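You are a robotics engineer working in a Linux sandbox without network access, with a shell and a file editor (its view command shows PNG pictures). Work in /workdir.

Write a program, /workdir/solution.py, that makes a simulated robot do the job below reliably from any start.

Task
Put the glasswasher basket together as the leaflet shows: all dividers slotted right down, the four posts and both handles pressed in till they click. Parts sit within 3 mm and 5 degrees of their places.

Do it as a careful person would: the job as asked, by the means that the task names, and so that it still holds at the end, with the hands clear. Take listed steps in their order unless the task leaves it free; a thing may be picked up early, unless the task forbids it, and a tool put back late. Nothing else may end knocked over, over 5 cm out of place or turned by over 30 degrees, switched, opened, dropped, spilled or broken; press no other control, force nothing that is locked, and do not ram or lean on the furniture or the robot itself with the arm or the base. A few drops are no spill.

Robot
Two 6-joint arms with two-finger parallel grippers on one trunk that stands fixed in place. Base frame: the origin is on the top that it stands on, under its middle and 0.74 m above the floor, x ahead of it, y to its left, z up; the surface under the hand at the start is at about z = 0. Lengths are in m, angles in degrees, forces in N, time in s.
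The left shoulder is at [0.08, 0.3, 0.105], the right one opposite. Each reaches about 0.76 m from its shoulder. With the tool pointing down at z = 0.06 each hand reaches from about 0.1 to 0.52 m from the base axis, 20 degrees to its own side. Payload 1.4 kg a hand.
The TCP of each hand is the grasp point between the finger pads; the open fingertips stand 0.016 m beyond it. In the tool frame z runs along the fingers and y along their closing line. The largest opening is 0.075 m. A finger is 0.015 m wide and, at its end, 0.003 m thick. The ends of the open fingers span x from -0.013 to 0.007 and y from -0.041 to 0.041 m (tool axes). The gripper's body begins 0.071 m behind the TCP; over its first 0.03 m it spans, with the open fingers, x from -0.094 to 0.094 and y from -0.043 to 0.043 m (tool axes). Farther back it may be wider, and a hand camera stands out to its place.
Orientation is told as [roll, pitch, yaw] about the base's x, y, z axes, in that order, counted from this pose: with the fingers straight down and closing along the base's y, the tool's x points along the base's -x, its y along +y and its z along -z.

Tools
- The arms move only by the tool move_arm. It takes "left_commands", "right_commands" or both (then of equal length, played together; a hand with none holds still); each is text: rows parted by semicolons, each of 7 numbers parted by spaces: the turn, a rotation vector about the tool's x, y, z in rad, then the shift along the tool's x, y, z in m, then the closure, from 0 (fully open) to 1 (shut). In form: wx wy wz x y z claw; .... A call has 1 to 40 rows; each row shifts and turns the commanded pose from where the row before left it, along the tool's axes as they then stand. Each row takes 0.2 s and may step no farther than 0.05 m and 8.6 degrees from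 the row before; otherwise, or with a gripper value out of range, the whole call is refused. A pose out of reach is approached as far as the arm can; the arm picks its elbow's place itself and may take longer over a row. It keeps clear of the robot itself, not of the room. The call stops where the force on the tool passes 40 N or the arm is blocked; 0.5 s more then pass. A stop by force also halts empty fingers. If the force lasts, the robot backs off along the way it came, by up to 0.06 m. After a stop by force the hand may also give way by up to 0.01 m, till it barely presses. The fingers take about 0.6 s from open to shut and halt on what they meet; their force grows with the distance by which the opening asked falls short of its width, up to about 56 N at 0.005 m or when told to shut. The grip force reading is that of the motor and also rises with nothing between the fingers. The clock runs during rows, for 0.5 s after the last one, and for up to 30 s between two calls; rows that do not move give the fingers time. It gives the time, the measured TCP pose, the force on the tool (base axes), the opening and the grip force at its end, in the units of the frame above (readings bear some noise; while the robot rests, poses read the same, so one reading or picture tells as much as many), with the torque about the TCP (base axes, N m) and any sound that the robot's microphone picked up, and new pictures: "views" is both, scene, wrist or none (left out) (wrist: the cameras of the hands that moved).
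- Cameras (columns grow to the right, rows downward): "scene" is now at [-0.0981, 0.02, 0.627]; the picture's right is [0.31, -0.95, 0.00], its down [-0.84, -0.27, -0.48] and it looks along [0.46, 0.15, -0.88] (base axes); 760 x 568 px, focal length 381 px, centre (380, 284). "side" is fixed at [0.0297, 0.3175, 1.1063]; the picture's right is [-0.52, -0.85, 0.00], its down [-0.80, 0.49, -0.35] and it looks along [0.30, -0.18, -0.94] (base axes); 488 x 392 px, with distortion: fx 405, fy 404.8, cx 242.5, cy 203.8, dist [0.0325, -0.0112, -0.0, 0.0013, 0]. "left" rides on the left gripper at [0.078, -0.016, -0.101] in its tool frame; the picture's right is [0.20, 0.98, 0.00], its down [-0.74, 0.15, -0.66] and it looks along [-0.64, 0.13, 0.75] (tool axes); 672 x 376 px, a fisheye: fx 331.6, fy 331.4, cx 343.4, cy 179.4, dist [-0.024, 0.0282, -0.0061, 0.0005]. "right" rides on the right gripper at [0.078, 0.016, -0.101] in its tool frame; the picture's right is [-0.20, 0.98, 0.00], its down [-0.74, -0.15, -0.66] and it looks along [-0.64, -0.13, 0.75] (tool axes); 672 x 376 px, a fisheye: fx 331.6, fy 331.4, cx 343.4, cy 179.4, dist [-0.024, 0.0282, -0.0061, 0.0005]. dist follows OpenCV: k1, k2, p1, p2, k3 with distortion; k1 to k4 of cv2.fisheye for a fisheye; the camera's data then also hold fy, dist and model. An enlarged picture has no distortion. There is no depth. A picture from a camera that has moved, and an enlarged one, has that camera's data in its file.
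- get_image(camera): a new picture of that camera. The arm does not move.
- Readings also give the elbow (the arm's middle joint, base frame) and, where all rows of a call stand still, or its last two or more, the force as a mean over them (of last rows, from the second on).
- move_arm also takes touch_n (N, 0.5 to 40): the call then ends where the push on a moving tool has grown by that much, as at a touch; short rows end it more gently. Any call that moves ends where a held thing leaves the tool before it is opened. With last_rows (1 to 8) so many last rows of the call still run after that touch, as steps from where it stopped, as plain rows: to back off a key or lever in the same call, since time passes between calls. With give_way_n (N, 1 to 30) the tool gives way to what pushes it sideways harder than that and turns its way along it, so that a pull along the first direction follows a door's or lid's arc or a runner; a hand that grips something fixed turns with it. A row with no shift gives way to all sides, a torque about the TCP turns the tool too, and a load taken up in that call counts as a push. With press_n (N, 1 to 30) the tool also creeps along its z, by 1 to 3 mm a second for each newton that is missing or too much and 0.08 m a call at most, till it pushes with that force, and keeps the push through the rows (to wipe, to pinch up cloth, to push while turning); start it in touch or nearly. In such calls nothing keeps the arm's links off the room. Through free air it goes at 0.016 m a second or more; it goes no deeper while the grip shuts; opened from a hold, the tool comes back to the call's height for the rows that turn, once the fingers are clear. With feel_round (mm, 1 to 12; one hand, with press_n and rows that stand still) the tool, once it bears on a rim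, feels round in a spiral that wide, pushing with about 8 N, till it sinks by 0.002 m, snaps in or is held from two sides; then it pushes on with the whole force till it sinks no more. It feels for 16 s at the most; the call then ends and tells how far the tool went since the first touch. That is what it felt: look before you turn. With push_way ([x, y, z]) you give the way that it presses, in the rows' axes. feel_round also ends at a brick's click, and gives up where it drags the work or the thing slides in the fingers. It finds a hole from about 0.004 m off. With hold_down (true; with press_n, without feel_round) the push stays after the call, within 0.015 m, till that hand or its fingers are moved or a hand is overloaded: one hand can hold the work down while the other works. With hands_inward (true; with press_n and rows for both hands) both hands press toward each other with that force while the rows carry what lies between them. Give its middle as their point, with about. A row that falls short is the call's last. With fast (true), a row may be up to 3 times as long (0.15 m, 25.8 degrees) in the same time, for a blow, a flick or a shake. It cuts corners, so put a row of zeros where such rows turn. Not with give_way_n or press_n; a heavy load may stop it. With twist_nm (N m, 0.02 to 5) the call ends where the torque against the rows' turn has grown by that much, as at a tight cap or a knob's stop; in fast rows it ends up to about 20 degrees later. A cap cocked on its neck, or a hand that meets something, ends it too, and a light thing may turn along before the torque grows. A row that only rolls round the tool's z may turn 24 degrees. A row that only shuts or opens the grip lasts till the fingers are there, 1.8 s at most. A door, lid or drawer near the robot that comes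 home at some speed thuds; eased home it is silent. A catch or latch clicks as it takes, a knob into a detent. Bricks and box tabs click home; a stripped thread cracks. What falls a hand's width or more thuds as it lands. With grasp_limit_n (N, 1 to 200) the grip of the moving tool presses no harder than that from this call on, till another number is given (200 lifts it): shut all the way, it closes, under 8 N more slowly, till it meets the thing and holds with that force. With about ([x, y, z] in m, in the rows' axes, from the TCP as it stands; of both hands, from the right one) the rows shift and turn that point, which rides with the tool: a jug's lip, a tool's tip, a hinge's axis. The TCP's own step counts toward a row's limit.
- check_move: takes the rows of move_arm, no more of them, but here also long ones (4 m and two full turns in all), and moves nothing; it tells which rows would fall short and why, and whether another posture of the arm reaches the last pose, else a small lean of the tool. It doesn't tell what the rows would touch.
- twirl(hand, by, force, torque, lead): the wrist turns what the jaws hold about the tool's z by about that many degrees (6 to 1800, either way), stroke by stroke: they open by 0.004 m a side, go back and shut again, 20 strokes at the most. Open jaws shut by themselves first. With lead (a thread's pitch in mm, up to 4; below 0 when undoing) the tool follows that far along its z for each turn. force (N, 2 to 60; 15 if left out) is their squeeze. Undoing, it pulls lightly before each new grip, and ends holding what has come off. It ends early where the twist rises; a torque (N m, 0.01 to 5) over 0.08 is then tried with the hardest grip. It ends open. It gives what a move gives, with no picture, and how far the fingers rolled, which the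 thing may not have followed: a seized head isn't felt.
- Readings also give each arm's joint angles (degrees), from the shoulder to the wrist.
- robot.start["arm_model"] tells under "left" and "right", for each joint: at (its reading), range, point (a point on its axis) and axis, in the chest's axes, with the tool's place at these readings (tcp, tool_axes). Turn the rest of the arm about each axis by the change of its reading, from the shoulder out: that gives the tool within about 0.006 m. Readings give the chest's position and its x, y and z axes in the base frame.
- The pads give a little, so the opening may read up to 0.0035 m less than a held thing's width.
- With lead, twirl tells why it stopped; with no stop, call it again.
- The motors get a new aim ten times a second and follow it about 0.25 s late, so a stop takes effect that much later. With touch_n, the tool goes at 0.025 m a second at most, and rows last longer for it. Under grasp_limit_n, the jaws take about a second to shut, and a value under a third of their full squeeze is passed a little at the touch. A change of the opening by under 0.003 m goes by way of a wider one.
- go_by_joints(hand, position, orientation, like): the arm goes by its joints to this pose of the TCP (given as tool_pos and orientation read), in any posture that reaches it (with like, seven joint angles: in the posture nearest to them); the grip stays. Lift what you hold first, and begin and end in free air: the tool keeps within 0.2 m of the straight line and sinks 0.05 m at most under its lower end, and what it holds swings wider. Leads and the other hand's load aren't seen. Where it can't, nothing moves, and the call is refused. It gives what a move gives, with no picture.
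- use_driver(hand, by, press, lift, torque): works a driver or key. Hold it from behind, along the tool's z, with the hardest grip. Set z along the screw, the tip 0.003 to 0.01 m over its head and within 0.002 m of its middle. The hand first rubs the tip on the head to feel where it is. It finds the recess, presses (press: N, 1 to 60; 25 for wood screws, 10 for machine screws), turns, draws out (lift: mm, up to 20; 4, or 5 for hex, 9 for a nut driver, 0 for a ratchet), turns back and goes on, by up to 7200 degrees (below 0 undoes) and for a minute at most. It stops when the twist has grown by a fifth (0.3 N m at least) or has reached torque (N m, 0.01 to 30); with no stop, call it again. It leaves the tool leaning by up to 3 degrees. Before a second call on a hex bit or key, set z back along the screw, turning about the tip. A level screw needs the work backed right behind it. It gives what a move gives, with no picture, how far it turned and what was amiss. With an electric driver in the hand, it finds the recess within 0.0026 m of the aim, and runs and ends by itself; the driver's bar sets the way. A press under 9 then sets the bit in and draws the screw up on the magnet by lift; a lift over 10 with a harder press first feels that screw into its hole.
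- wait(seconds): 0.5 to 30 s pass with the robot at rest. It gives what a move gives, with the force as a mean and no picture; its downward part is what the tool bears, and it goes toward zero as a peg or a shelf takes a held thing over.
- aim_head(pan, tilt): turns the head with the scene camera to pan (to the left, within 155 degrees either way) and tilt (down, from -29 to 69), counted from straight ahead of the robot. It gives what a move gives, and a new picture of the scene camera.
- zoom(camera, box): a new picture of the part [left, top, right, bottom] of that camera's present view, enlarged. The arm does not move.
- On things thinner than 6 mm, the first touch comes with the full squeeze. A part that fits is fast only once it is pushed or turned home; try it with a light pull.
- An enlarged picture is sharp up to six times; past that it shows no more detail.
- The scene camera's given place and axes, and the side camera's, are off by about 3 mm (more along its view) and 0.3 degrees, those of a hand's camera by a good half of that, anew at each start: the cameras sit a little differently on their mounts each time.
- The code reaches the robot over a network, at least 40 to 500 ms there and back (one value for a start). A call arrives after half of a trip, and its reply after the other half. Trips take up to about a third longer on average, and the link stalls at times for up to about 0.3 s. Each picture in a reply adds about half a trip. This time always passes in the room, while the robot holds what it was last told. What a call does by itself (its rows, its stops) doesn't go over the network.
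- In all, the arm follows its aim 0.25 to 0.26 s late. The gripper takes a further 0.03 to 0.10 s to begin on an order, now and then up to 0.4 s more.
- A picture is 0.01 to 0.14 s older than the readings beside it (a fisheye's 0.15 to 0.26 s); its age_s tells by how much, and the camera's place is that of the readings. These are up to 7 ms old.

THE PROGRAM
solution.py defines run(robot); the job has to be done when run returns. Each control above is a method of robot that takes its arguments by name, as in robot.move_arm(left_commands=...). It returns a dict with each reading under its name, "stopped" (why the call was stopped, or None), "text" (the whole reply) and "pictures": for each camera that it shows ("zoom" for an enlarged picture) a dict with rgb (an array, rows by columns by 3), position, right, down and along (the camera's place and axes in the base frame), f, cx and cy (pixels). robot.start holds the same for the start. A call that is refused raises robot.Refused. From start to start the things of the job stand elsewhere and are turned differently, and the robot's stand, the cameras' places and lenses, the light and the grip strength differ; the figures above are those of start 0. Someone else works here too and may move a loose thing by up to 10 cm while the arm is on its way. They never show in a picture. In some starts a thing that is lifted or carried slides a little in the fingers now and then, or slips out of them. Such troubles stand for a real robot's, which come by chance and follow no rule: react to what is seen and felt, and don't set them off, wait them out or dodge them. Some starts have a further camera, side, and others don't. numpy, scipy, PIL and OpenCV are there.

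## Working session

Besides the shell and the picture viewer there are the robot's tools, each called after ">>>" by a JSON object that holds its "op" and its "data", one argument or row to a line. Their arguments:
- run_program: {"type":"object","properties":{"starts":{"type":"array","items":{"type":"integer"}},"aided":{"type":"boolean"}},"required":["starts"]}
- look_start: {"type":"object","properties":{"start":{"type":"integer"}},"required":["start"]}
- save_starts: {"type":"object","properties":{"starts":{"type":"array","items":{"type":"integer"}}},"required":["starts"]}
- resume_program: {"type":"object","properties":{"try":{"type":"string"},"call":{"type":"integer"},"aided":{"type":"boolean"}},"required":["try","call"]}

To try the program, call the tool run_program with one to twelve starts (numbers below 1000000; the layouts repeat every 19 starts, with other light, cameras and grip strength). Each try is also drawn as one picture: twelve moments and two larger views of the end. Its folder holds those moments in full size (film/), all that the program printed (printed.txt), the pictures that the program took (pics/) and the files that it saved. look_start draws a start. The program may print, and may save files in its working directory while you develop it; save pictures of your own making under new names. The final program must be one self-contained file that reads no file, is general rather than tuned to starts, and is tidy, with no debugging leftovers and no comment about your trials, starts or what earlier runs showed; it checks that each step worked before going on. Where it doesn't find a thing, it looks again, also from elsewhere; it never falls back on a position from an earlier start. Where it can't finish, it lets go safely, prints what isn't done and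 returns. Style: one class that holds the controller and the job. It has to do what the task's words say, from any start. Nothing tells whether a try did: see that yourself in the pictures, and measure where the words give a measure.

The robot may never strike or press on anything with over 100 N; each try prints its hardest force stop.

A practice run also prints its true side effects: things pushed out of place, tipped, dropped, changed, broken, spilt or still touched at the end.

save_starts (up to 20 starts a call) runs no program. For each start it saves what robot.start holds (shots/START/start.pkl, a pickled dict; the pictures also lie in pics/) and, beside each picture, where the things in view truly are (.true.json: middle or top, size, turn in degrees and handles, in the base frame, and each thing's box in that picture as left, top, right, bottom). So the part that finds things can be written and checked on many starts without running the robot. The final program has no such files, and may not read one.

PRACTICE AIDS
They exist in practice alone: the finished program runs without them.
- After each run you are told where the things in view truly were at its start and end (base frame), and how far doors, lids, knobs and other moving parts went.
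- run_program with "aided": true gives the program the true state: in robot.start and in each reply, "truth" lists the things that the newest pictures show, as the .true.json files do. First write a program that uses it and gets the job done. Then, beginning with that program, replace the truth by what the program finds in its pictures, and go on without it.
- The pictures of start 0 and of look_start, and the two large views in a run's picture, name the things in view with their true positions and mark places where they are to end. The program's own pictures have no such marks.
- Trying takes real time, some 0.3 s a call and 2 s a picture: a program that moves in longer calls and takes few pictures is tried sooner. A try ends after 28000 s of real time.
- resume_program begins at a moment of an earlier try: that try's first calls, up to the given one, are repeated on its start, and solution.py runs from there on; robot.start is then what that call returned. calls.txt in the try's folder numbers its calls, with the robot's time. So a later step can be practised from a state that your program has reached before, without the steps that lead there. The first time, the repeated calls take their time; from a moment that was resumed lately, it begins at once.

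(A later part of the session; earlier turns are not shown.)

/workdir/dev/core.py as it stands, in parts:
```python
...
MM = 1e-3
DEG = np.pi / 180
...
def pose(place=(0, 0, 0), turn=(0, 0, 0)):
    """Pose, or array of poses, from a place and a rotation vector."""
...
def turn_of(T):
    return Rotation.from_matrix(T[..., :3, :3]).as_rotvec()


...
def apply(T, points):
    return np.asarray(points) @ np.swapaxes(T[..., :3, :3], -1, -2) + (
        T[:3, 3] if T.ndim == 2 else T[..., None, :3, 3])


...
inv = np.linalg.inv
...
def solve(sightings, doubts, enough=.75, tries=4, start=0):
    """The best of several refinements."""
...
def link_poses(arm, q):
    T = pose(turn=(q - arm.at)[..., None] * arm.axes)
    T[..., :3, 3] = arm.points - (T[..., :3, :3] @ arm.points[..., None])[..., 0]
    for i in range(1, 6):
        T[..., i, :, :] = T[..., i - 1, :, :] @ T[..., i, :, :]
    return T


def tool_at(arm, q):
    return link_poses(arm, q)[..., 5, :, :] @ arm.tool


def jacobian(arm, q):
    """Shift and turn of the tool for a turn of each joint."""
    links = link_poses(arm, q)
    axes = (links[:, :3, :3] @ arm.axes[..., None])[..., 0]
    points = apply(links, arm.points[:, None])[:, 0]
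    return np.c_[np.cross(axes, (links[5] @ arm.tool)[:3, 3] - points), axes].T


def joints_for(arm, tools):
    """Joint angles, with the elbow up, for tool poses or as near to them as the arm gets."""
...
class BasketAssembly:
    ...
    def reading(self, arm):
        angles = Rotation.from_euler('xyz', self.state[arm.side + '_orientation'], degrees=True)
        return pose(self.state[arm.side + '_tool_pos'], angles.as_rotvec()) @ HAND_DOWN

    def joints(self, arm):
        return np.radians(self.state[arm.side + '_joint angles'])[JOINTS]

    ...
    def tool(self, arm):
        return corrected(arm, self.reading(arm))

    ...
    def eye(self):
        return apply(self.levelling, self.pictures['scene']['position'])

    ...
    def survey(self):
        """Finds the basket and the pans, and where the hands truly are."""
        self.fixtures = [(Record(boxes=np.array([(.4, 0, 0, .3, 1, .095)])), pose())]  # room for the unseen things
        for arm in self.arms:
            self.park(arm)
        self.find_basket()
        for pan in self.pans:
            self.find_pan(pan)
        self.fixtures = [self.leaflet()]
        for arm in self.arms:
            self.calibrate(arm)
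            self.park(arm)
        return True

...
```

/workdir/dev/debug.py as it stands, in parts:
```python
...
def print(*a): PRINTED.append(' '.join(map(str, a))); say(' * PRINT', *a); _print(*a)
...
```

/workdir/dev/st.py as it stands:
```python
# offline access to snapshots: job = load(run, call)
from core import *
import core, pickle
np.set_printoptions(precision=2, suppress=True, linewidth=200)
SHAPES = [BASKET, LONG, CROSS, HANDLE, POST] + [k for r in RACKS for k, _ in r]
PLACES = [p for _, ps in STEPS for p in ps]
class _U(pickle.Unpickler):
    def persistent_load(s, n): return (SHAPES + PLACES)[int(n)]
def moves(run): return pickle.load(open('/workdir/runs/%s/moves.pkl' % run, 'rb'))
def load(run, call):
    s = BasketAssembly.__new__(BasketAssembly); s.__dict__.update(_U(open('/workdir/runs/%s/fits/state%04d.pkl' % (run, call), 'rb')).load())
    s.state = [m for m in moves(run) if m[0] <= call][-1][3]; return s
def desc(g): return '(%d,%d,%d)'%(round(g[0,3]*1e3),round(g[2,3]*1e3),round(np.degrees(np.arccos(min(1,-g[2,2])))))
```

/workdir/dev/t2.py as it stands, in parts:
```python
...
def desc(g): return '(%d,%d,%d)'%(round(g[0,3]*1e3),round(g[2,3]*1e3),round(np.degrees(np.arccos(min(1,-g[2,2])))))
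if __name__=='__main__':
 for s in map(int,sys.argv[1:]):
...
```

View /tmp/m.png

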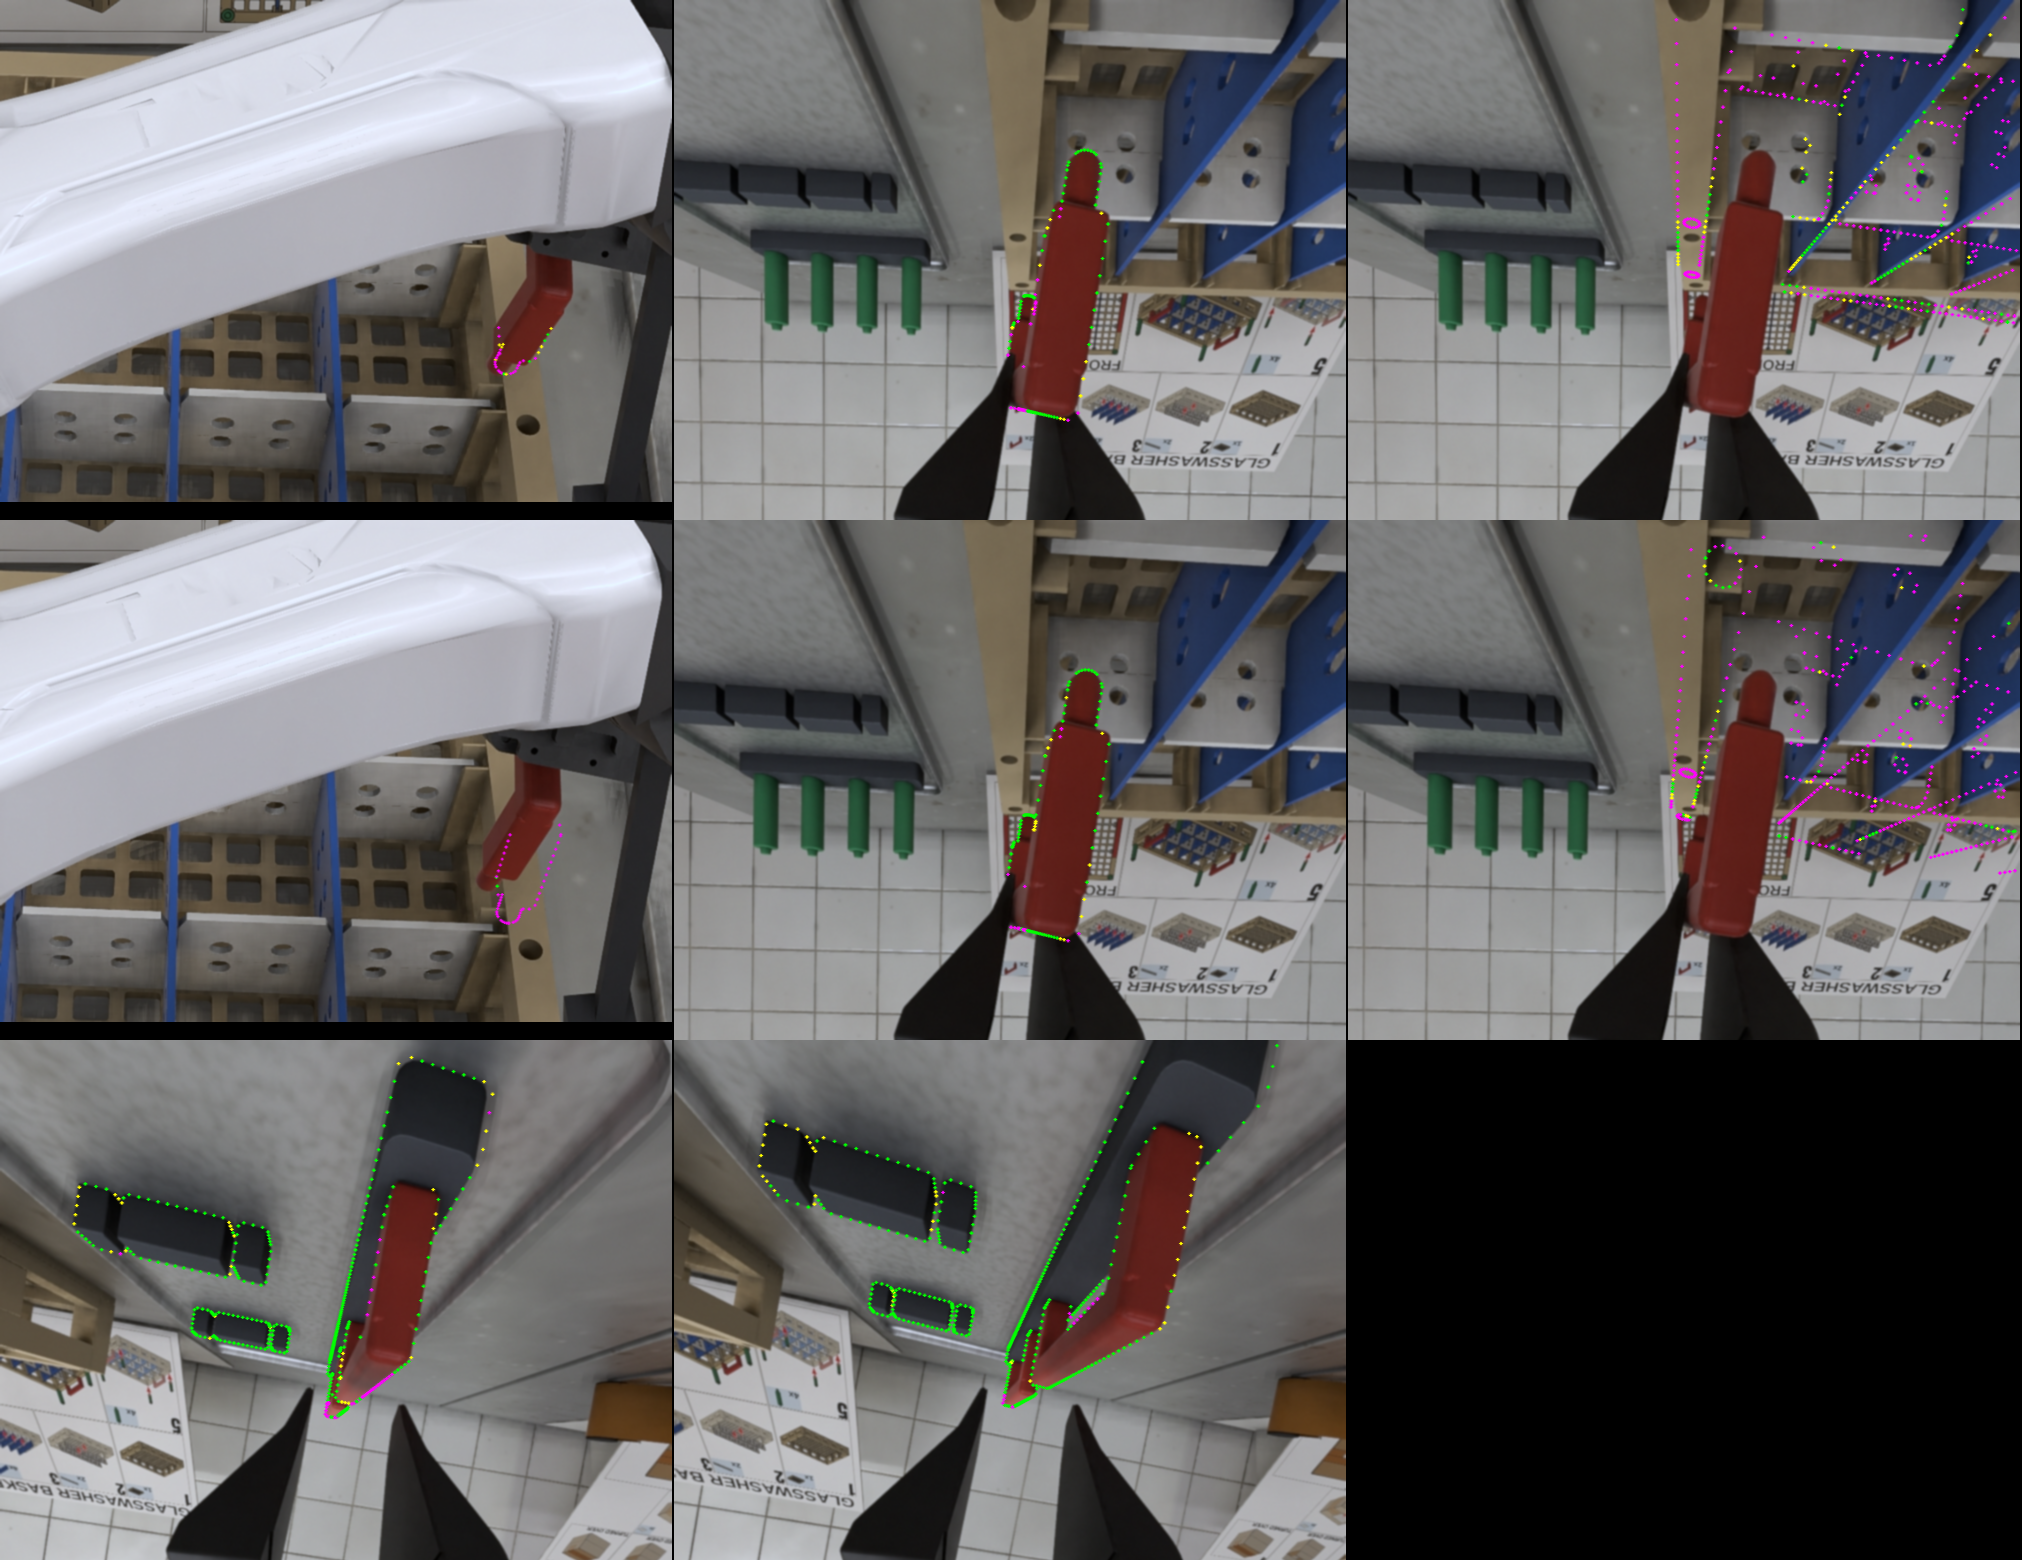

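```bash
cd /workdir && sed -n "28,92p" runs/029_start7601/log.txt | cut -c1-190 | sed -E 's/ +/ /g'; echo; grep -n "fit.*basket" runs/029_start7614/log.txt | head -42 | awk '{print}' | sed -E 's/ +/ /g' | cut -c1-100
```

```text
 fit 7 rack q=0.93 [0.93] [579] [ 0.3 -0.1 0. -0.4 -0.2 -2.1] cpu 0.06
 plan left (0,44,20) cost 2.6 [349.26 346.49 4.18] to [ 0. -42.2 6. ] cpu 2.0
 #26 l t=62 n=16 p [342.6 351.6 105.7] lag [ 0.41 1.1 -4.46] [ 0.62 0.45 -0.42] F [0.0, 0.5, 0.3] w 0.0282 q [-12. -5. 113. 52. 85. -10.] 
 fit 8 long d q=0.94 [0.94] [360] [ 1.5 -0.4 -0.2 -4.7 7.2 -2.3] cpu 0.24
 hand [-0.07 -1.34 2.57] [0.81 0.58 4.82]
 #28 l t=65 n=3 p [340.2 346.3 79.7] lag [-0.19 0.42 -4.68] [0.44 0.28 0.38] F [-0.6, 0.3, 1.5] w 0.0282 q [ -9. -4. 119. 47. 88. -9.] 
 #29 l t=66 n=1 p [339.8 345.6 77.9] lag [-0.11 0.23 -3.04] [0.28 0.13 0.5 ] F [0.4, 1.0, 1.6] w 0.0282 q [ -9. -4. 119. 47. 88. -9.] 
 #30 l t=68 n=1 p [339.7 345.7 77.9] lag [ 0.02 -0.06 -1.9 ] [0.25 0.02 0.57] F [-0.5, 1.3, 0.3] w 0.0282 q [ -9. -4. 119. 47. 88. -9.] 
 #31 l t=70 n=1 p [339.7 345.7 77.9] lag [ 0.12 -0.33 -0.76] [ 0.19 -0.09 0.66] F [-0.6, 0.0, -0.1] w 0.0282 q [ -9. -4. 119. 47. 88. -9.] 
 fit 9 long d q=0.94 [0.94] [330] [-0. -0. 0.1 -0. -0.5 0.1] cpu 0.05
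 hand [-0.03 -1.34 2.51] [0.87 0.07 4.74]
 #33 l t=72 n=3 p [347.8 346.5 47.8] lag [ 0.71 -0.3 -5.1 ] [0.13 0.04 0.28] F [0.2, 0.9, 1.6] w 0.0282 q [ -9. -1. 123. 39. 88. -8.] 
 #34 l t=74 n=1 p [348.5 346.4 43. ] lag [ 0.5 -0.34 -4.23] [ 0.08 0.37 -0.07] F [-0.2, 0.7, 1.6] w 0.0282 q [ -9. -0. 124. 38. 88. -8.] 
 #35 l t=76 n=0 p [348. 346.5 41.9] lag [ 0.99 -0.41 -3.13] [0.09 0.07 0.03] F [-1.2, 0.4, 1.6] w 0.0030 q [ -9. -0. 124. 38. 88. -8.] 
lift #35 left
 #36 l t=79 n=6 p [347.3 346.3 77. ] lag [ 1.69 -0.17 6.77] [ 0.28 -1.13 0.09] F [0.4, 0.0, -2.4] w 0.0030 q [ -9. -2. 117. 48. 88. -8.] 
install #36 left 
 #38 l t=94 n=60 p [332.6 -5.7 143.3] lag [4.43 1.38 0.05] [ 0.06 -0.8 0.63] F [1.1, -1.0, 1.1] w 0.0030 q [ 47. 27. 66. 75. 75. -49.] 
 fit 10 basket q=0.88 [0.88] [401] [-0. -0. -0. 0. 0. -0.] cpu 0.04
enter #39 left [ -0. -42.2 6. ]
 fit 11 basket q=0.89 [0.89] [280] [ 0. -0. 0. -0. 0. -0.1] cpu 0.04
 fit 12 long d q=0.85 [0.92 0.81 0.81] [355, 64, 215] [-0.5 1.6 0.7 -0.3 -2.4 0.1] [ 0.7 0.2 -0.1 -0.2 -1.1 0.1] cpu 0.06
 hand [ 1.5 -0.63 1.82] [-4.8 -6.95 1.18]
 #42 l t=100 n=12 p [340. -5.1 117.9] lag [0.59 0.61 5.23] [-1.41 -0.76 0.07] F [3.3, -3.7, 1.3] w 0.0030 q [ 45. 28. 70. 71. 74. -49.] 
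 fit 13 basket q=0.90 [0.9] [269] [ 0. -0. 0. 0. -0. -0.] cpu 0.03
 fit 14 long d q=0.86 [0.93 0.83 0.81] [358, 65, 190] [-0.1 0.1 -0.1 0.7 0.8 0.3] [ 0.7 0.2 -0.1 -0.2 -1.2 0.1] cpu 0.06
 hand [ 1.63 -0.59 1.89] [-3.98 -6.41 0.67]
 * align [[-1.1, -0.7, 74.8], [-1.3, -0.4, 65.6]] lean 1.8
 #45 l t=106 n=13 p [339.9 -3.2 116.7] lag [ 0.54 -1.15 7.22] [-1.58 -0.85 -0.28] F [2.5, -3.5, 0.8] w 0.0030 q [ 45. 26. 73. 68. 73. -49.] 
 fit 15 basket q=0.90 [0.9] [270] [ 0. -0. 0. -0. 0. -0.] cpu 0.04
 fit 16 long d q=0.85 [0.96 0.83 0.75] [358, 64, 170] [ 0. 0. 0. -0. -0.5 -0.1] [ 0.7 0.1 -0.1 -0.3 -1.1 0.4] cpu 0.06
 hand [ 1.62 -0.57 1.86] [-4.43 -6.35 0.81]
 * align [[-2.2, -1.4, 70.1], [-2.2, 0.3, 68.9]] lean 0.3
 #48 l t=112 n=13 p [340. -4.2 104.9] lag [ 0.68 -1.73 6.21] [-1.37 -0.96 -0.23] F [3.2, -2.6, 0.7] w 0.0030 q [ 45. 26. 76. 65. 73. -49.] 
 fit 17 basket q=0.91 [0.91] [262] [ 0. -0. -0. 0. 0. -0.] cpu 0.03
 fit 18 long d q=0.83 [0.91 0.84 0.73] [350, 64, 142] [-0. -0. 0. 0.5 0.2 0. ] [ 0.6 0.2 -0. -0.3 -1.1 0.3] cpu 0.06
 hand [ 1.61 -0.59 1.84] [-4.21 -5.89 0.62]
 * align [[-1.5, -0.2, 57.2], [-1.5, -0.2, 57.5]] lean 0.3
slot_down #50 left [ -0. -42.2 6. ]
 #51 l t=116 n=4 p [339.9 -4.3 88.9] lag [ 0.8 -1.6 4.83] [-1.26 -0.88 -0.26] F [3.8, -3.0, 1.0] w 0.0030 q [ 45. 26. 80. 62. 73. -49.] 
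 fit 19 basket q=0.91 [0.91] [238] [ 0. -0. -0. -0. -0. -0.] cpu 0.03
 fit 20 long d q=0.85 [0.95 0.83 0.77] [341, 65, 115] [ 0. -0. -0. 0.1 0.3 -0.2] [ 0.6 0.2 -0.1 -0.3 -1.3 0.5] cpu 0.06
 hand [ 1.57 -0.58 1.89] [-3.88 -5.75 0.72]
 * align [[-1.5, -0.2, 41.3], [-1.5, -0.1, 42.1]] lean 0.2
 #54 l t=120 n=9 p [339.8 -5.8 70.4] lag [ 0.9 -1.37 1.63] [-0.63 -0.62 -0.24] F [2.1, -1.8, 0.4] w 0.0030 q [ 45. 26. 84. 57. 73. -49.] 
 #55 l t=123 n=7 p [339.6 -6.5 51.4] lag [ 1.12 -0.65 -4.56] [-0.08 -0.21 -0.12] F [0.6, -0.5, 0.1] w 0.0030 q [ 45. 26. 88. 52. 72. -49.] 
release #55 left
 #56 l t=125 n=0 p [339.4 -6.6 51.3] lag [ 1.35 -0.52 -4.46] [-0.08 -0.21 -0.12] F [0.1, 0.0, 1.8] w 0.0157 q [ 45. 26. 88. 52. 72. -49.] 
 #57 l t=128 n=4 p [339.7 -6.3 76.6] lag [ 1.07 -0.79 10.24] [-0.64 -0.71 -0.2 ] F [-1.3, 0.5, -2.4] w 0.0157 q [ 45. 26. 83. 58. 72. -49.] 
park #57 left
 #58 l t=134 n=25 p [301.6 324.2 449. ] lag [-2.47 -4.07 6.26] [-0.14 -1.33 -0.26] F [0.6, -2.2, -1.8] w 0.0157 q [-17. -31. 78. 56. 72. -6.] 
 fit 21 basket q=0.64 [0.64] [770] [ 0. 0. 0. 0.1 -0.8 -0.1] cpu 0.32
find_basket #59
 fit 22 basket q=0.64 [0.64] [771] [ 0. 0. -1.2 1.5 1.8 0. ] cpu 0.32
 fit 23 basket q=0.63 [0.63] [771] [ 0. 0. -1.2 1.5 1.8 0. ] cpu 0.33
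 fit 24 long d q=0.96 [0.96] [238] [-0.5 -0.1 0.1 0.8 0.3 0.4] cpu 0.02
 * align inspect long divider 1 [[0.8, 0.1, 0.1], [0.8, 0.5, 0.7]]
fetch #66 long divider 
 fit 25 rack q=0.94 [0.94] [455] [ 0.3 -0.1 0. -0.1 -0.2 -1.8] cpu 0.04
 plan left (0,44,20) cost 2.6 [352.01 296.38 4.19] to [ 0. 42.2 6. ] cpu 1.1
 #68 l t=150 n=16 p [340.5 296.5 103. ] lag [ 2.05 -0.9 -5.38] [0.67 0.24 0.2 ] F [-0.3, 1.0, 2.1] w 0.0278 q [ 0. -6. 115. 51. 89. 1.] 
 fit 26 long d q=0.89 [0.89] [356] [ 1.5 -0.9 -0.6 -0.2 -0.5 -0.4] cpu 0.04
 hand [ 0.06 -1.52 2.54] [ 0.92 -0.4 5.21]
 #70 l t=152 n=2 p [342.9 295.7 77.9] lag [ 1.54 -0.21 -4.15] [0.56 0.07 0.19] F [0.1, 0.8, 1.9] w 0.0278 q [ 2. -4. 119. 47. 92. 2.] 
 fit 27 long d q=0.89 [0.89] [301] [ 0. -0.1 -0.1 0.2 -0.4 -0.3] cpu 0.04

9: fit 1 basket q=0.83 [0.83] [492] [-0. -0.2 -1. -1.5 0.7 0.1] cpu 0.04
10: fit 2 basket q=0.84 [0.84] [492] [ 0. 0.2 -1. 1.6 -0.8 0.1] cpu 0.04
17: fit 5 basket q=0.81 [0.81] [382] [-0.8 5.9 -1.8 11.9 16.5 2.3] cpu 0.27
23: fit 6 basket q=0.85 [0.85] [375] [ -0.7 4.3 -2.2 8.1 -10.8 3.1] cpu 0.21
45: fit 10 basket q=0.90 [0.9] [318] [ 0. 0. 0. 0. -0. 0.] cpu 0.03
47: fit 11 basket q=0.88 [0.88] [318] [ 0. 0. -0. 0. 0. -0.] cpu 0.03
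51: fit 13 basket q=0.90 [0.9] [320] [ 0. 0. -0. 0. -0. 0.] cpu 0.03
56: fit 15 basket q=0.90 [0.9] [325] [ 0. 0. 0. -0. 0. 0.] cpu 0.04
61: fit 17 basket q=0.89 [0.89] [321] [ 0. 0. -0. 0. -0. 0.] cpu 0.03
67: fit 19 basket q=0.91 [0.91] [314] [ 0. 0. 0. 0. -0. -0.] cpu 0.03
78: fit 21 basket q=0.75 [0.75] [715] [ 0. -0. -0.3 -3.7 13.9 0. ] cpu 0.21
100: fit 26 basket q=0.84 [0.84] [635] [-0. -0. -0. 0. 0.1 0. ] cpu 0.05
102: fit 27 basket q=0.82 [0.82] [510] [-0.1 -0. -0. 0. -0. -0.1] cpu 0.04
106: fit 29 basket q=0.82 [0.82] [484] [-0.1 -0. 0. -0. 0. -0.1] cpu 0.05
111: fit 31 basket q=0.81 [0.81] [485] [-0.1 -0. 0. -0. 0. -0.1] cpu 0.05
116: fit 33 basket q=0.82 [0.82] [470] [-0.1 -0. -0. 0. -0. -0.1] cpu 0.05
122: fit 35 basket q=0.82 [0.82] [431] [-0.1 -0.1 -0. 0. 0. -0. ] cpu 0.04
133: fit 37 basket q=0.69 [0.69] [1010] [-0. -0. 0. -0.1 0.1 -0. ] cpu 0.06
135: fit 38 basket q=0.70 [0.7] [1010] [-0. -0.1 -1.3 0.9 -2. 0. ] cpu 0.40
136: fit 39 basket q=0.71 [0.71] [1010] [-0. -0.1 -1.3 0.9 -2. 0. ] cpu 0.41
155: fit 44 basket q=0.84 [0.84] [892] [-0. 0. 0. -0. -0.1 -0.1] cpu 0.06
157: fit 45 basket q=0.85 [0.85] [569] [-0. -0. -0. 0. -0.1 -0.1] cpu 0.04
161: fit 47 basket q=0.86 [0.86] [565] [-0. 0. 0. 0. 0.1 -0.1] cpu 0.04
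166: fit 49 basket q=0.86 [0.86] [565] [-0. 0. 0. -0. 0. -0.1] cpu 0.04
171: fit 51 basket q=0.82 [0.82] [549] [ 0. 0. 0. 0. 0. -0.1] cpu 0.05
177: fit 53 basket q=0.83 [0.83] [528] [ 0. -0. 0. -0. -0. -0.2] cpu 0.05
188: fit 55 basket q=0.90 [0.9] [1018] [-0. 0. -0. -0.1 0.1 -0.1] cpu 0.07
210: fit 60 basket q=0.89 [0.89] [898] [-0. 0. -0. -0. 0. -0.2] cpu 0.07
212: fit 61 basket q=0.90 [0.9] [719] [-0. -0. -0. -0. -0. -0.1] cpu 0.07
216: fit 63 basket q=0.88 [0.88] [710] [-0. -0. 0. 0. -0.1 -0.1] cpu 0.06
221: fit 65 basket q=0.89 [0.89] [715] [-0. -0. -0. 0. 0. -0.1] cpu 0.06
226: fit 67 basket q=0.86 [0.86] [714] [-0. -0. -0. 0. 0. -0.1] cpu 0.05
232: fit 69 basket q=0.85 [0.85] [677] [ 0. -0. 0. -0. -0. 0.] cpu 0.06
244: fit 71 basket q=0.84 [0.84] [1095] [ 0.1 -0. -0. 0. 0.4 -0. ] cpu 0.06
262: fit 76 basket q=0.88 [0.88] [482] [ 0.2 -0.1 -0. 0.1 0.2 0.1] cpu 0.06
264: fit 77 basket q=0.89 [0.89] [371] [ 0.1 -0.1 0. -0. 0.1 -0.1] cpu 0.05
268: fit 79 basket q=0.88 [0.88] [379] [ 0.2 -0.1 -0. 0. 0. -0. ] cpu 0.05
273: fit 81 basket q=0.89 [0.89] [392] [ 0.2 -0.1 0. 0. -0.1 0. ] cpu 0.04
278: fit 83 basket q=0.85 [0.85] [405] [ 0.2 -0.1 -0. 0. 0. -0. ] cpu 0.05
284: fit 85 basket q=0.83 [0.83] [370] [ 0.2 -0.1 0. 0. 0. -0. ] cpu 0.05
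295: fit 87 basket q=0.88 [0.88] [1142] [ 0.1 -0. 0. -0.1 -0.2 -0.1] cpu 0.07
314: fit 92 basket q=0.88 [0.88] [943] [ 0. -0. -0. -0. 0. -0.1] cpu 0.07
```

```bash
cd /workdir && sed -n "66,81p" runs/029_start7614/log.txt | cut -c1-190 | sed -E 's/ +/ /g'; grep "fit.* basket" runs/029_start7601/log.txt | awk '{print $2,$4,$7,$8,$9,$10,$11,$12,$13}' | sed -E 's/cpu.*//' | sed -n '12,34p'; cd dev;  OMP_NUM_THREADS=1 python refit.py 029_start7601 19 21 23
```

```text
 #49 l t=100 n=4 p [236. -14.5 101. ] lag [ 1.7 -2.61 1.3 ] [-0.99 -0.52 -0.23] F [0.3, -3.1, -0.1] w 0.0029 q [ 59. 6. 105. 46. 78. -32.] 
 fit 19 basket q=0.91 [0.91] [314] [ 0. 0. 0. 0. -0. -0.] cpu 0.03
 fit 20 long d q=0.84 [0.94 0.82 0.78] [285, 65, 134] [-0. -0. 0. 0.3 0.2 0.3] [ 0.6 -0.1 -0. -0.4 -0.4 1.2] cpu 0.06
 hand [0.74 6.39 2.55] [ 5.85 21.12 -12.32]
 * align [[-0.8, -0.2, 40.5], [-0.8, -0.2, 42.6]] lean 0.4
 #52 l t=104 n=9 p [236.1 -15.4 84.7] lag [ 1.78 -2.56 -4.02] [-0.33 -0.27 -0.21] F [-0.7, 0.3, 0.9] w 0.0029 q [ 59. 6. 108. 42. 79. -32.] 
 #53 l t=107 n=7 p [236. -15.9 60.6] lag [ 1.82 -2.05 -7.22] [-0.33 -0.36 -0.17] F [-0.2, -1.0, 3.4] w 0.0029 q [ 59. 8. 112. 36. 79. -31.] 
release #53 left
 #54 l t=109 n=0 p [235.7 -16. 57.2] lag [ 2.05 -1.94 -3.84] [-0.11 -0.1 -0.2 ] F [-0.1, 0.4, 1.7] w 0.0158 q [ 59. 8. 113. 35. 79. -31.] 
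 #55 l t=111 n=4 p [237.3 -17.7 86.4] lag [ 0.39 -0.23 6.93] [-0.43 -0.26 -0.11] F [0.5, 0.4, -2.1] w 0.0158 q [ 59. 7. 107. 42. 79. -32.] 
park #55 left
 #56 l t=117 n=23 p [303.1 319.5 464.1] lag [-2.16 -0.65 4.29] [-0.05 -0.89 0.33] F [1.7, -2.0, -0.7] w 0.0158 q [-14. -36. 84. 46. 75. -4.] 
 fit 21 basket q=0.75 [0.75] [715] [ 0. -0. -0.3 -3.7 13.9 0. ] cpu 0.21
 fit 22 long d q=0.95 [0.95] [221] [ 0.7 0.1 -0. -0.7 0.3 0.9] cpu 0.02
 * align inspect long divider 1 [[-0.7, 0.4, 1.1], [-0.7, 0.3, 0.8]]
fetch #57 long divider 
22 q=0.64 [ 0. 0. -1.2 1.5 1.8 0.
23 q=0.63 [ 0. 0. -1.2 1.5 1.8 0.
28 q=0.86 [-0. -0. 0. 0. 0. -0.] 
29 q=0.87 [-0. 0. -0. 0. -0. -0.1] 
31 q=0.84 [ 0. 0. 0. -0. 0.1 -0.
33 q=0.84 [-0. -0. 0. 0. -0.1 -0.1] 
35 q=0.85 [-0. -0. 0. -0. 0. -0.1] 
37 q=0.85 [-0. -0. -0. -0. 0.1 -0.1] 
39 q=0.80 [ 0. 0. -0.7 8.5 -20.6 -0.
44 q=0.88 [ 0. 0. 0. -0. -0.2 -0.1]
45 q=0.87 [ 0. 0. -0. -0. 0. -0.1]
47 q=0.85 [ 0. 0. 0. -0. 0. -0.1]
49 q=0.83 [ 0. 0. -0. 0. -0. -0.1]
51 q=0.82 [ 0. 0. 0. -0. 0. -0.1]
53 q=0.83 [ 0. 0. 0. -0. -0. -0.1]
55 q=0.89 [ 0. 0. -0. -0.1 -0.1 -0.1]
57 q=0.77 [ 0.7 -0.1 -0.6 -2. 0.7 0.1]
58 q=0.73 [-0. 0. 0. 0.1 0.2 0.1] 
59 q=0.79 [ 0.1 0.2 0.2 0.9 -0.2 0.4]
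60 q=0.92 [ 0. -0.1 -0. -0.5 0.1 -0.2]
61 q=0.92 [-0.1 -0.1 -0. -0. 0. -0.3] 
63 q=0.93 [-0. -0.1 0. -0. -0. -0.2] 
65 q=0.89 [-0. -0.1 0. 0. -0. -0.3] 
19 0.9117647058823529 0.9117647058823529 [0.91]
21 0.6376623376623377 0.6376623376623377 [0.64]
23 0.6342412451361866 0.6342412451361866 [0.63]
```

View /tmp/m.png

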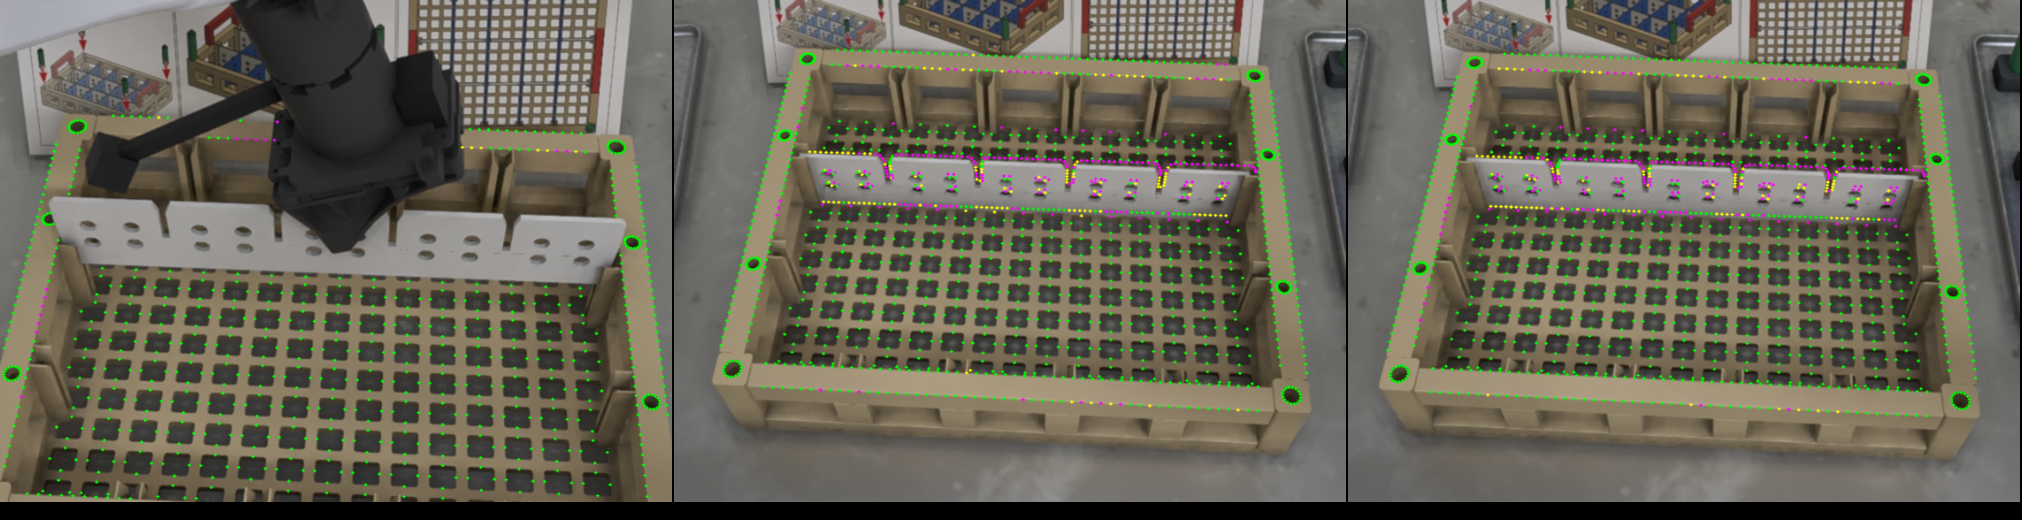

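```bash
cd /workdir/dev && cat > he.py <<'E'
# dataset of hand errors from logs
from st import *
import glob,re,sys
D=[]
for f in sorted(sum((glob.glob('/workdir/runs/%s*/log.txt'%a) for a in ('024','025','026','027','028','029')),[])):
    run=f.split('/')[-2]
    if '166570' in run and run<'025': continue
    try: M={m[0]:m for m in moves(run)}; job=load(run,int(sorted(glob.glob('/workdir/runs/%s/fits/state*'%run))[0][-8:-4]))
    except Exception as e: print(run,e); continue
    rec={'l':[],'r':[]}; last=None; step=None; first=False
    for l in open(f):
        m=re.match(r'(calibrate|fetch|install) #',l)
        if m: step=m[1]; first=True
        m=re.match(r'  #(\d+) (\w) ',l)
        if m: last=int(m[1]),m[2]
        if l.startswith('  hand'):
            v=np.array([float(x) for x in re.findall(r'-?\d+\.?\d*(?:e-?\d+)?',l)]); st=M[last[0]][3]; arm=job.arms[last[1]=='r']; job.state=st
            q=job.joints(arm); rec[last[1]].append(dict(q=q,twist=v[:3]*DEG,offset=v[3:]*MM,step=step,first=first,place=job.reading(arm)[:3,3])); first=False
    for s in 'lr': D.append((run,job.arms[s=='r'],rec[s]))
for _,a,_ in D: a.load=None; a.tried=[]
pickle.dump(D,open('/tmp/he.pkl','wb')); print(len(D),sum(len(d[2]) for d in D))
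E
OMP_NUM_THREADS=1 python he.py; cat > he2.py <<'E'
from st import *
D=pickle.load(open('/tmp/he.pkl','rb'))
def err(arm,r): return np.r_[r['offset']/MM, link_poses(arm,r['q'])[4,:3,:3]@r['twist']/DEG]
def report(name,E):
    E=np.array(E); p=np.linalg.norm(E[:,:3],axis=1); a=np.linalg.norm(E[:,3:],axis=1)
    print(name,len(E),'pos',np.percentile(p,[50,90,99,100]),'ang',np.percentile(a,[50,90,99,100]))
if __name__=='__main__':
  E={'fetch':[],'install':[]}
  for run,arm,R in D:
    for i,r in enumerate(R):
        if r['first'] and i and r['step']!='calibrate':
            off=min(R[:i][::-1],key=lambda k:round(np.linalg.norm(k['place']-r['place'])/.05))['offset']
            E[r['step']].append(err(arm,r)-err(arm,dict(q=r['q'],offset=off,twist=R[i-1]['twist'])))
  for k in E: report(k,E[k])
E
OMP_NUM_THREADS=1 python he2.py
```

```text
026_start1900 list index out of range
026_start1903 list index out of range
026_start1904 list index out of range
026_start1907 list index out of range
026_start1909 list index out of range
026_start1911 list index out of range
026_start1916 list index out of range
026_start1917 list index out of range
106 4406
fetch 673 pos [ 3.43  8.78 16.36 25.64] ang [1.27 2.29 3.7  5.53]
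install 646 pos [ 3.13  7.77 12.06 17.16] ang [1.25 2.41 4.02 9.6 ]
```

```bash
cd /workdir/dev && cat > he3.py <<'E'
from he2 import *
from scipy.optimize import minimize
def feats(arm,q):
    L=link_poses(arm,q); T=L[5]@arm.tool; tip=T[:3,3]; J=jacobian(arm,q); S=np.r_[[1/MM]*3,[1/DEG]*3][:,None]
    out={}
    for i in range(6): out['j%d'%i]=J[:,i:i+1]*S*DEG
    Rs=[np.eye(3)]+list(L[:,:3,:3]); ps=[arm.points[0]]+[apply(L[i],arm.points[i:i+1])[0] for i in range(6)]
    for k,(R,p) in enumerate(zip(Rs,ps)):
        out['r%d'%k]=np.vstack([np.cross(R.T,tip-p).T,R])*S*DEG
        out['t%d'%k]=np.vstack([R,0*R])
    for k in (0,1,3,4,5,6): out['tip%d'%k]=np.vstack([0*Rs[k],Rs[k]])
    for i in (1,2,3): out['g%d'%i]=J[:,i:i+1]*S*DEG*J[2,i]/.3
    for i in range(6): out['s%d'%i]=np.c_[J[:,i]*np.sin(q[i]),J[:,i]*np.cos(q[i])]*S*DEG
    return out
# one record per station
S=[]
for run,arm,R in D:
    keep=[r for i,r in enumerate(R) if (i+1==len(R) or R[i+1]['first'])]
    if len(keep)<3: continue
    F=[feats(arm,r['q']) for r in keep]; names=list(F[0])
    Ks={n:(lambda A:A@A.T)(np.vstack([f[n] for f in F])) for n in names}
    P=np.array([r['place'] for r in keep]); d2=((P[:,None]-P)**2).sum(-1); N=len(keep)
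    for nm,m in (('p',[1,1,1,0,0,0]),('a',[0,0,0,1,1,1])):
        Ks['noise'+nm]=np.kron(np.eye(N),np.diag(m)); Ks['near'+nm]=np.kron(np.exp(-d2/2/.2**2),np.diag(m))
    S.append((run,keep,Ks,np.hstack([err(arm,r) for r in keep])))
def fitvar(names):
    def f(x):
        v=np.exp(2*x); L=0; g=np.zeros(len(x))
        for _,_,Ks,y in S:
            K=sum(a*Ks[n] for a,n in zip(v,names)); Ki=np.linalg.inv(K); al=Ki@y
            L+=.5*y@al+.5*np.linalg.slogdet(K)[1]; W=Ki-np.outer(al,al); g+=[(W*Ks[n]).sum()*a for a,n in zip(v,names)]
        return L,g
    r=minimize(f,np.zeros(len(names))-.5,jac=True,method='L-BFGS-B',bounds=[(-5,3)]*len(names),options=dict(maxiter=60)); s=np.exp(r.x)
    print('nll %.0f'%r.fun,{n:round(float(a),2) for n,a in zip(names,s) if a>.03})
    E={'fetch':[],'install':[]}
    for run,keep,Ks,y in S:
        K=sum(a*a*Ks[n] for a,n in zip(s,names))
        for i in range(1,len(keep)):
            a=slice(0,6*i); b=slice(6*i,6*i+6)
            if keep[i]['step'] in E: E[keep[i]['step']].append(y[b]-K[b,a]@np.linalg.solve(K[a,a],y[a]))
    for k in E: report('   '+k,E[k])
alln=list(S[0][2]); N=['noisep','noisea']
fitvar(alln)
fitvar(['j%d'%i for i in range(6)]+N)
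fitvar(['r%d'%i for i in range(7)]+['t0','t6']+N)
fitvar(['r%d'%i for i in range(7)]+['t0','t6','nearp','neara']+N)
E
time OMP_NUM_THREADS=1 python he3.py
```

```text
nll -111 {'j1': 0.38, 'j2': 1.11, 'j3': 2.11, 'j4': 1.45, 'j5': 1.82, 'r0': 0.63, 't0': 5.89, 't4': 0.04, 'r6': 0.11, 't6': 1.52, 'tip4': 0.21, 'tip6': 0.07, 'g1': 0.4, 'g3': 0.65, 's1': 0.05, 's4': 0.42, 'noisep': 0.64, 'nearp': 0.6, 'noisea': 0.18, 'neara': 0.13}
   fetch 673 pos [ 1.52  4.02  9.68 14.02] ang [0.34 0.84 1.41 2.25]
   install 646 pos [ 1.35  3.02  5.62 16.85] ang [0.31 0.6  1.71 2.03]
nll 7837 {'j0': 0.72, 'j1': 1.3, 'j2': 1.23, 'j3': 1.91, 'j4': 1.31, 'j5': 1.86, 'noisep': 3.93, 'noisea': 0.43}
   fetch 673 pos [ 5.77 12.29 23.68 31.67] ang [0.75 1.16 1.64 2.29]
   install 646 pos [ 5.   10.13 14.98 17.42] ang [0.61 1.28 1.95 2.24]
nll 1461 {'r0': 0.65, 'r1': 0.58, 'r3': 0.09, 'r4': 1.34, 'r5': 1.19, 'r6': 0.21, 't0': 5.4, 't6': 1.61, 'noisep': 0.86, 'noisea': 0.25}
   fetch 673 pos [ 1.84  4.78 11.93 18.57] ang [0.42 1.   1.46 1.98]
   install 646 pos [ 1.53  3.42  6.79 17.66] ang [0.39 0.92 1.9  2.28]
nll 826 {'r0': 0.5, 'r1': 0.42, 'r3': 0.16, 'r4': 1.31, 'r5': 1.16, 'r6': 0.25, 't0': 5.34, 't6': 1.62, 'nearp': 1.06, 'neara': 0.31, 'noisep': 0.64, 'noisea': 0.16}
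   fetch 673 pos [ 1.7   4.7  11.06 16.88] ang [0.36 1.   1.54 2.34]
   install 646 pos [ 1.46  3.48  6.78 16.82] ang [0.38 0.86 1.74 2.06]
real	0m11.519s
user	0m11.373s
sys	0m0.116s
```

```bash
cd /workdir/dev && cat > he4.py <<'E'
from he2 import *
def bent(arm, tools, turns):
    q = joints_for(arm, tools)
    return tool_at(arm, q + turns) @ inv(tool_at(arm, q)) @ tools
def as_true(arm, tools, errors):
    e = errors * ERRORS
    return pose(e[..., 6:9], e[..., 9:12]) @ bent(arm, tools, e[..., :6]) @ pose(e[..., 12:])
def as_read(arm, tools, errors):
    e = errors * ERRORS
    return bent(arm, inv(pose(e[6:9], e[9:12])) @ tools @ pose(-e[12:]), -e[:6])
def test(drift,noise,name=''):
  E={'fetch':[],'install':[],'same':[],'fit':[],'trip':[]}; big=[]
  for run,arm,R in D:
    errors=np.zeros(15); spread=np.eye(15)
    for i,r in enumerate(R):
        read=tool_at(arm,r['q']); e=err(arm,r); tool=pose(turn=e[3:]*DEG)@read; tool[:3,3]=read[:3,3]+r['offset']
        misses=inv(as_true(arm,read,errors+np.eye(16,15,-1)/100))@tool
        misses=np.c_[misses[:,:3,3],turn_of(misses)]; slopes=100*(misses[0]-misses[1:]).T
        m=np.r_[misses[0,:3]/MM,misses[0,3:]/DEG]
        if r['step']!='calibrate': E[r['step'] if r['first'] else 'same'].append(m)
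        if r['step']!='calibrate' and (np.linalg.norm(m[:3])>12 or np.linalg.norm(m[3:])>2.5): big.append((run,arm.side,i,r['step'],np.round(m,1).tolist()))
        spread=spread+drift*np.eye(15)
        gain=spread@slopes.T@inv(slopes@spread@slopes.T+np.diag(np.r_[[MM]*3,[.25*DEG]*3]*noise)**2)
        errors=errors+gain@misses[0]; spread=spread-gain@slopes@spread
        x=inv(as_true(arm,read,errors))@tool; E['fit'].append(np.r_[x[:3,3]/MM,turn_of(x)/DEG])
        x=inv(as_read(arm,as_true(arm,read,errors),errors))@read; E['trip'].append(np.r_[x[:3,3]/MM,turn_of(x)/DEG])
  print('drift',drift,'noise',noise,name)
  for k in E: report('   '+k,E[k])
  return big
ERRORS=np.r_[np.array([.3,.5,1.1,2.1,1.5,1.8])*DEG,[6*MM]*3,[.6*DEG]*3,[1.5*MM]*3]
for d in (.001,.004,.015): big=test(d,0)
print(*big,sep='\n')
E
time OMP_NUM_THREADS=1 python he4.py
```

```text
drift 0.001 noise 0 
   fetch 673 pos [ 2.74  5.54 11.39 32.88] ang [0.52 1.07 1.55 2.58]
   install 646 pos [ 2.28  4.92  8.41 21.19] ang [0.41 0.79 1.34 1.75]
   same 2981 pos [0.57 1.64 2.74 4.67] ang [0.1  0.31 0.74 1.36]
   fit 4406 pos [0.   0.04 0.28 1.1 ] ang [0.   0.   0.03 0.09]
   trip 4406 pos [0.   0.   0.   0.05] ang [0. 0. 0. 0.]
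drift 0.004 noise 0 
   fetch 673 pos [ 2.64  5.5  11.1  16.95] ang [0.52 1.06 1.58 2.59]
   install 646 pos [ 2.27  4.51  7.58 20.26] ang [0.41 0.8  1.33 1.76]
   same 2981 pos [0.56 1.65 2.74 4.67] ang [0.1  0.31 0.75 1.36]
   fit 4406 pos [0.   0.03 0.27 0.92] ang [0.   0.   0.03 0.09]
   trip 4406 pos [0.   0.   0.   0.04] ang [0. 0. 0. 0.]
drift 0.015 noise 0 
   fetch 673 pos [ 2.59  5.39  8.78 16.95] ang [0.52 1.06 1.56 2.59]
   install 646 pos [ 2.26  4.44  6.73 18.38] ang [0.42 0.81 1.31 1.76]
   same 2981 pos [0.56 1.65 2.72 4.66] ang [0.1  0.31 0.75 1.36]
   fit 4406 pos [0.   0.03 0.27 0.92] ang [0.   0.   0.03 0.09]
   trip 4406 pos [0.   0.   0.   0.04] ang [0. 0. 0. 0.]
('025_start111', 'right', 1, 'fetch', [-12.1, -6.6, 1.1, 0.5, 0.2, -0.6])
('025_start111', 'right', 3, 'install', [1.7, -18.3, 0.4, 0.7, 0.4, -0.7])
('025_start166570', 'left', 63, 'fetch', [1.1, -1.6, 3.4, -1.4, -2.0, 1.0])
('025_start166570', 'left', 65, 'install', [1.8, -4.7, -11.0, -0.4, 0.4, 0.8])
('025_start92', 'right', 1, 'fetch', [-12.9, -10.8, 2.0, -0.1, -1.3, 0.2])
('025_start92', 'right', 3, 'install', [-12.4, -4.2, 2.3, -1.0, 0.4, 0.4])
real	0m21.321s
user	0m21.282s
sys	0m0.028s
```

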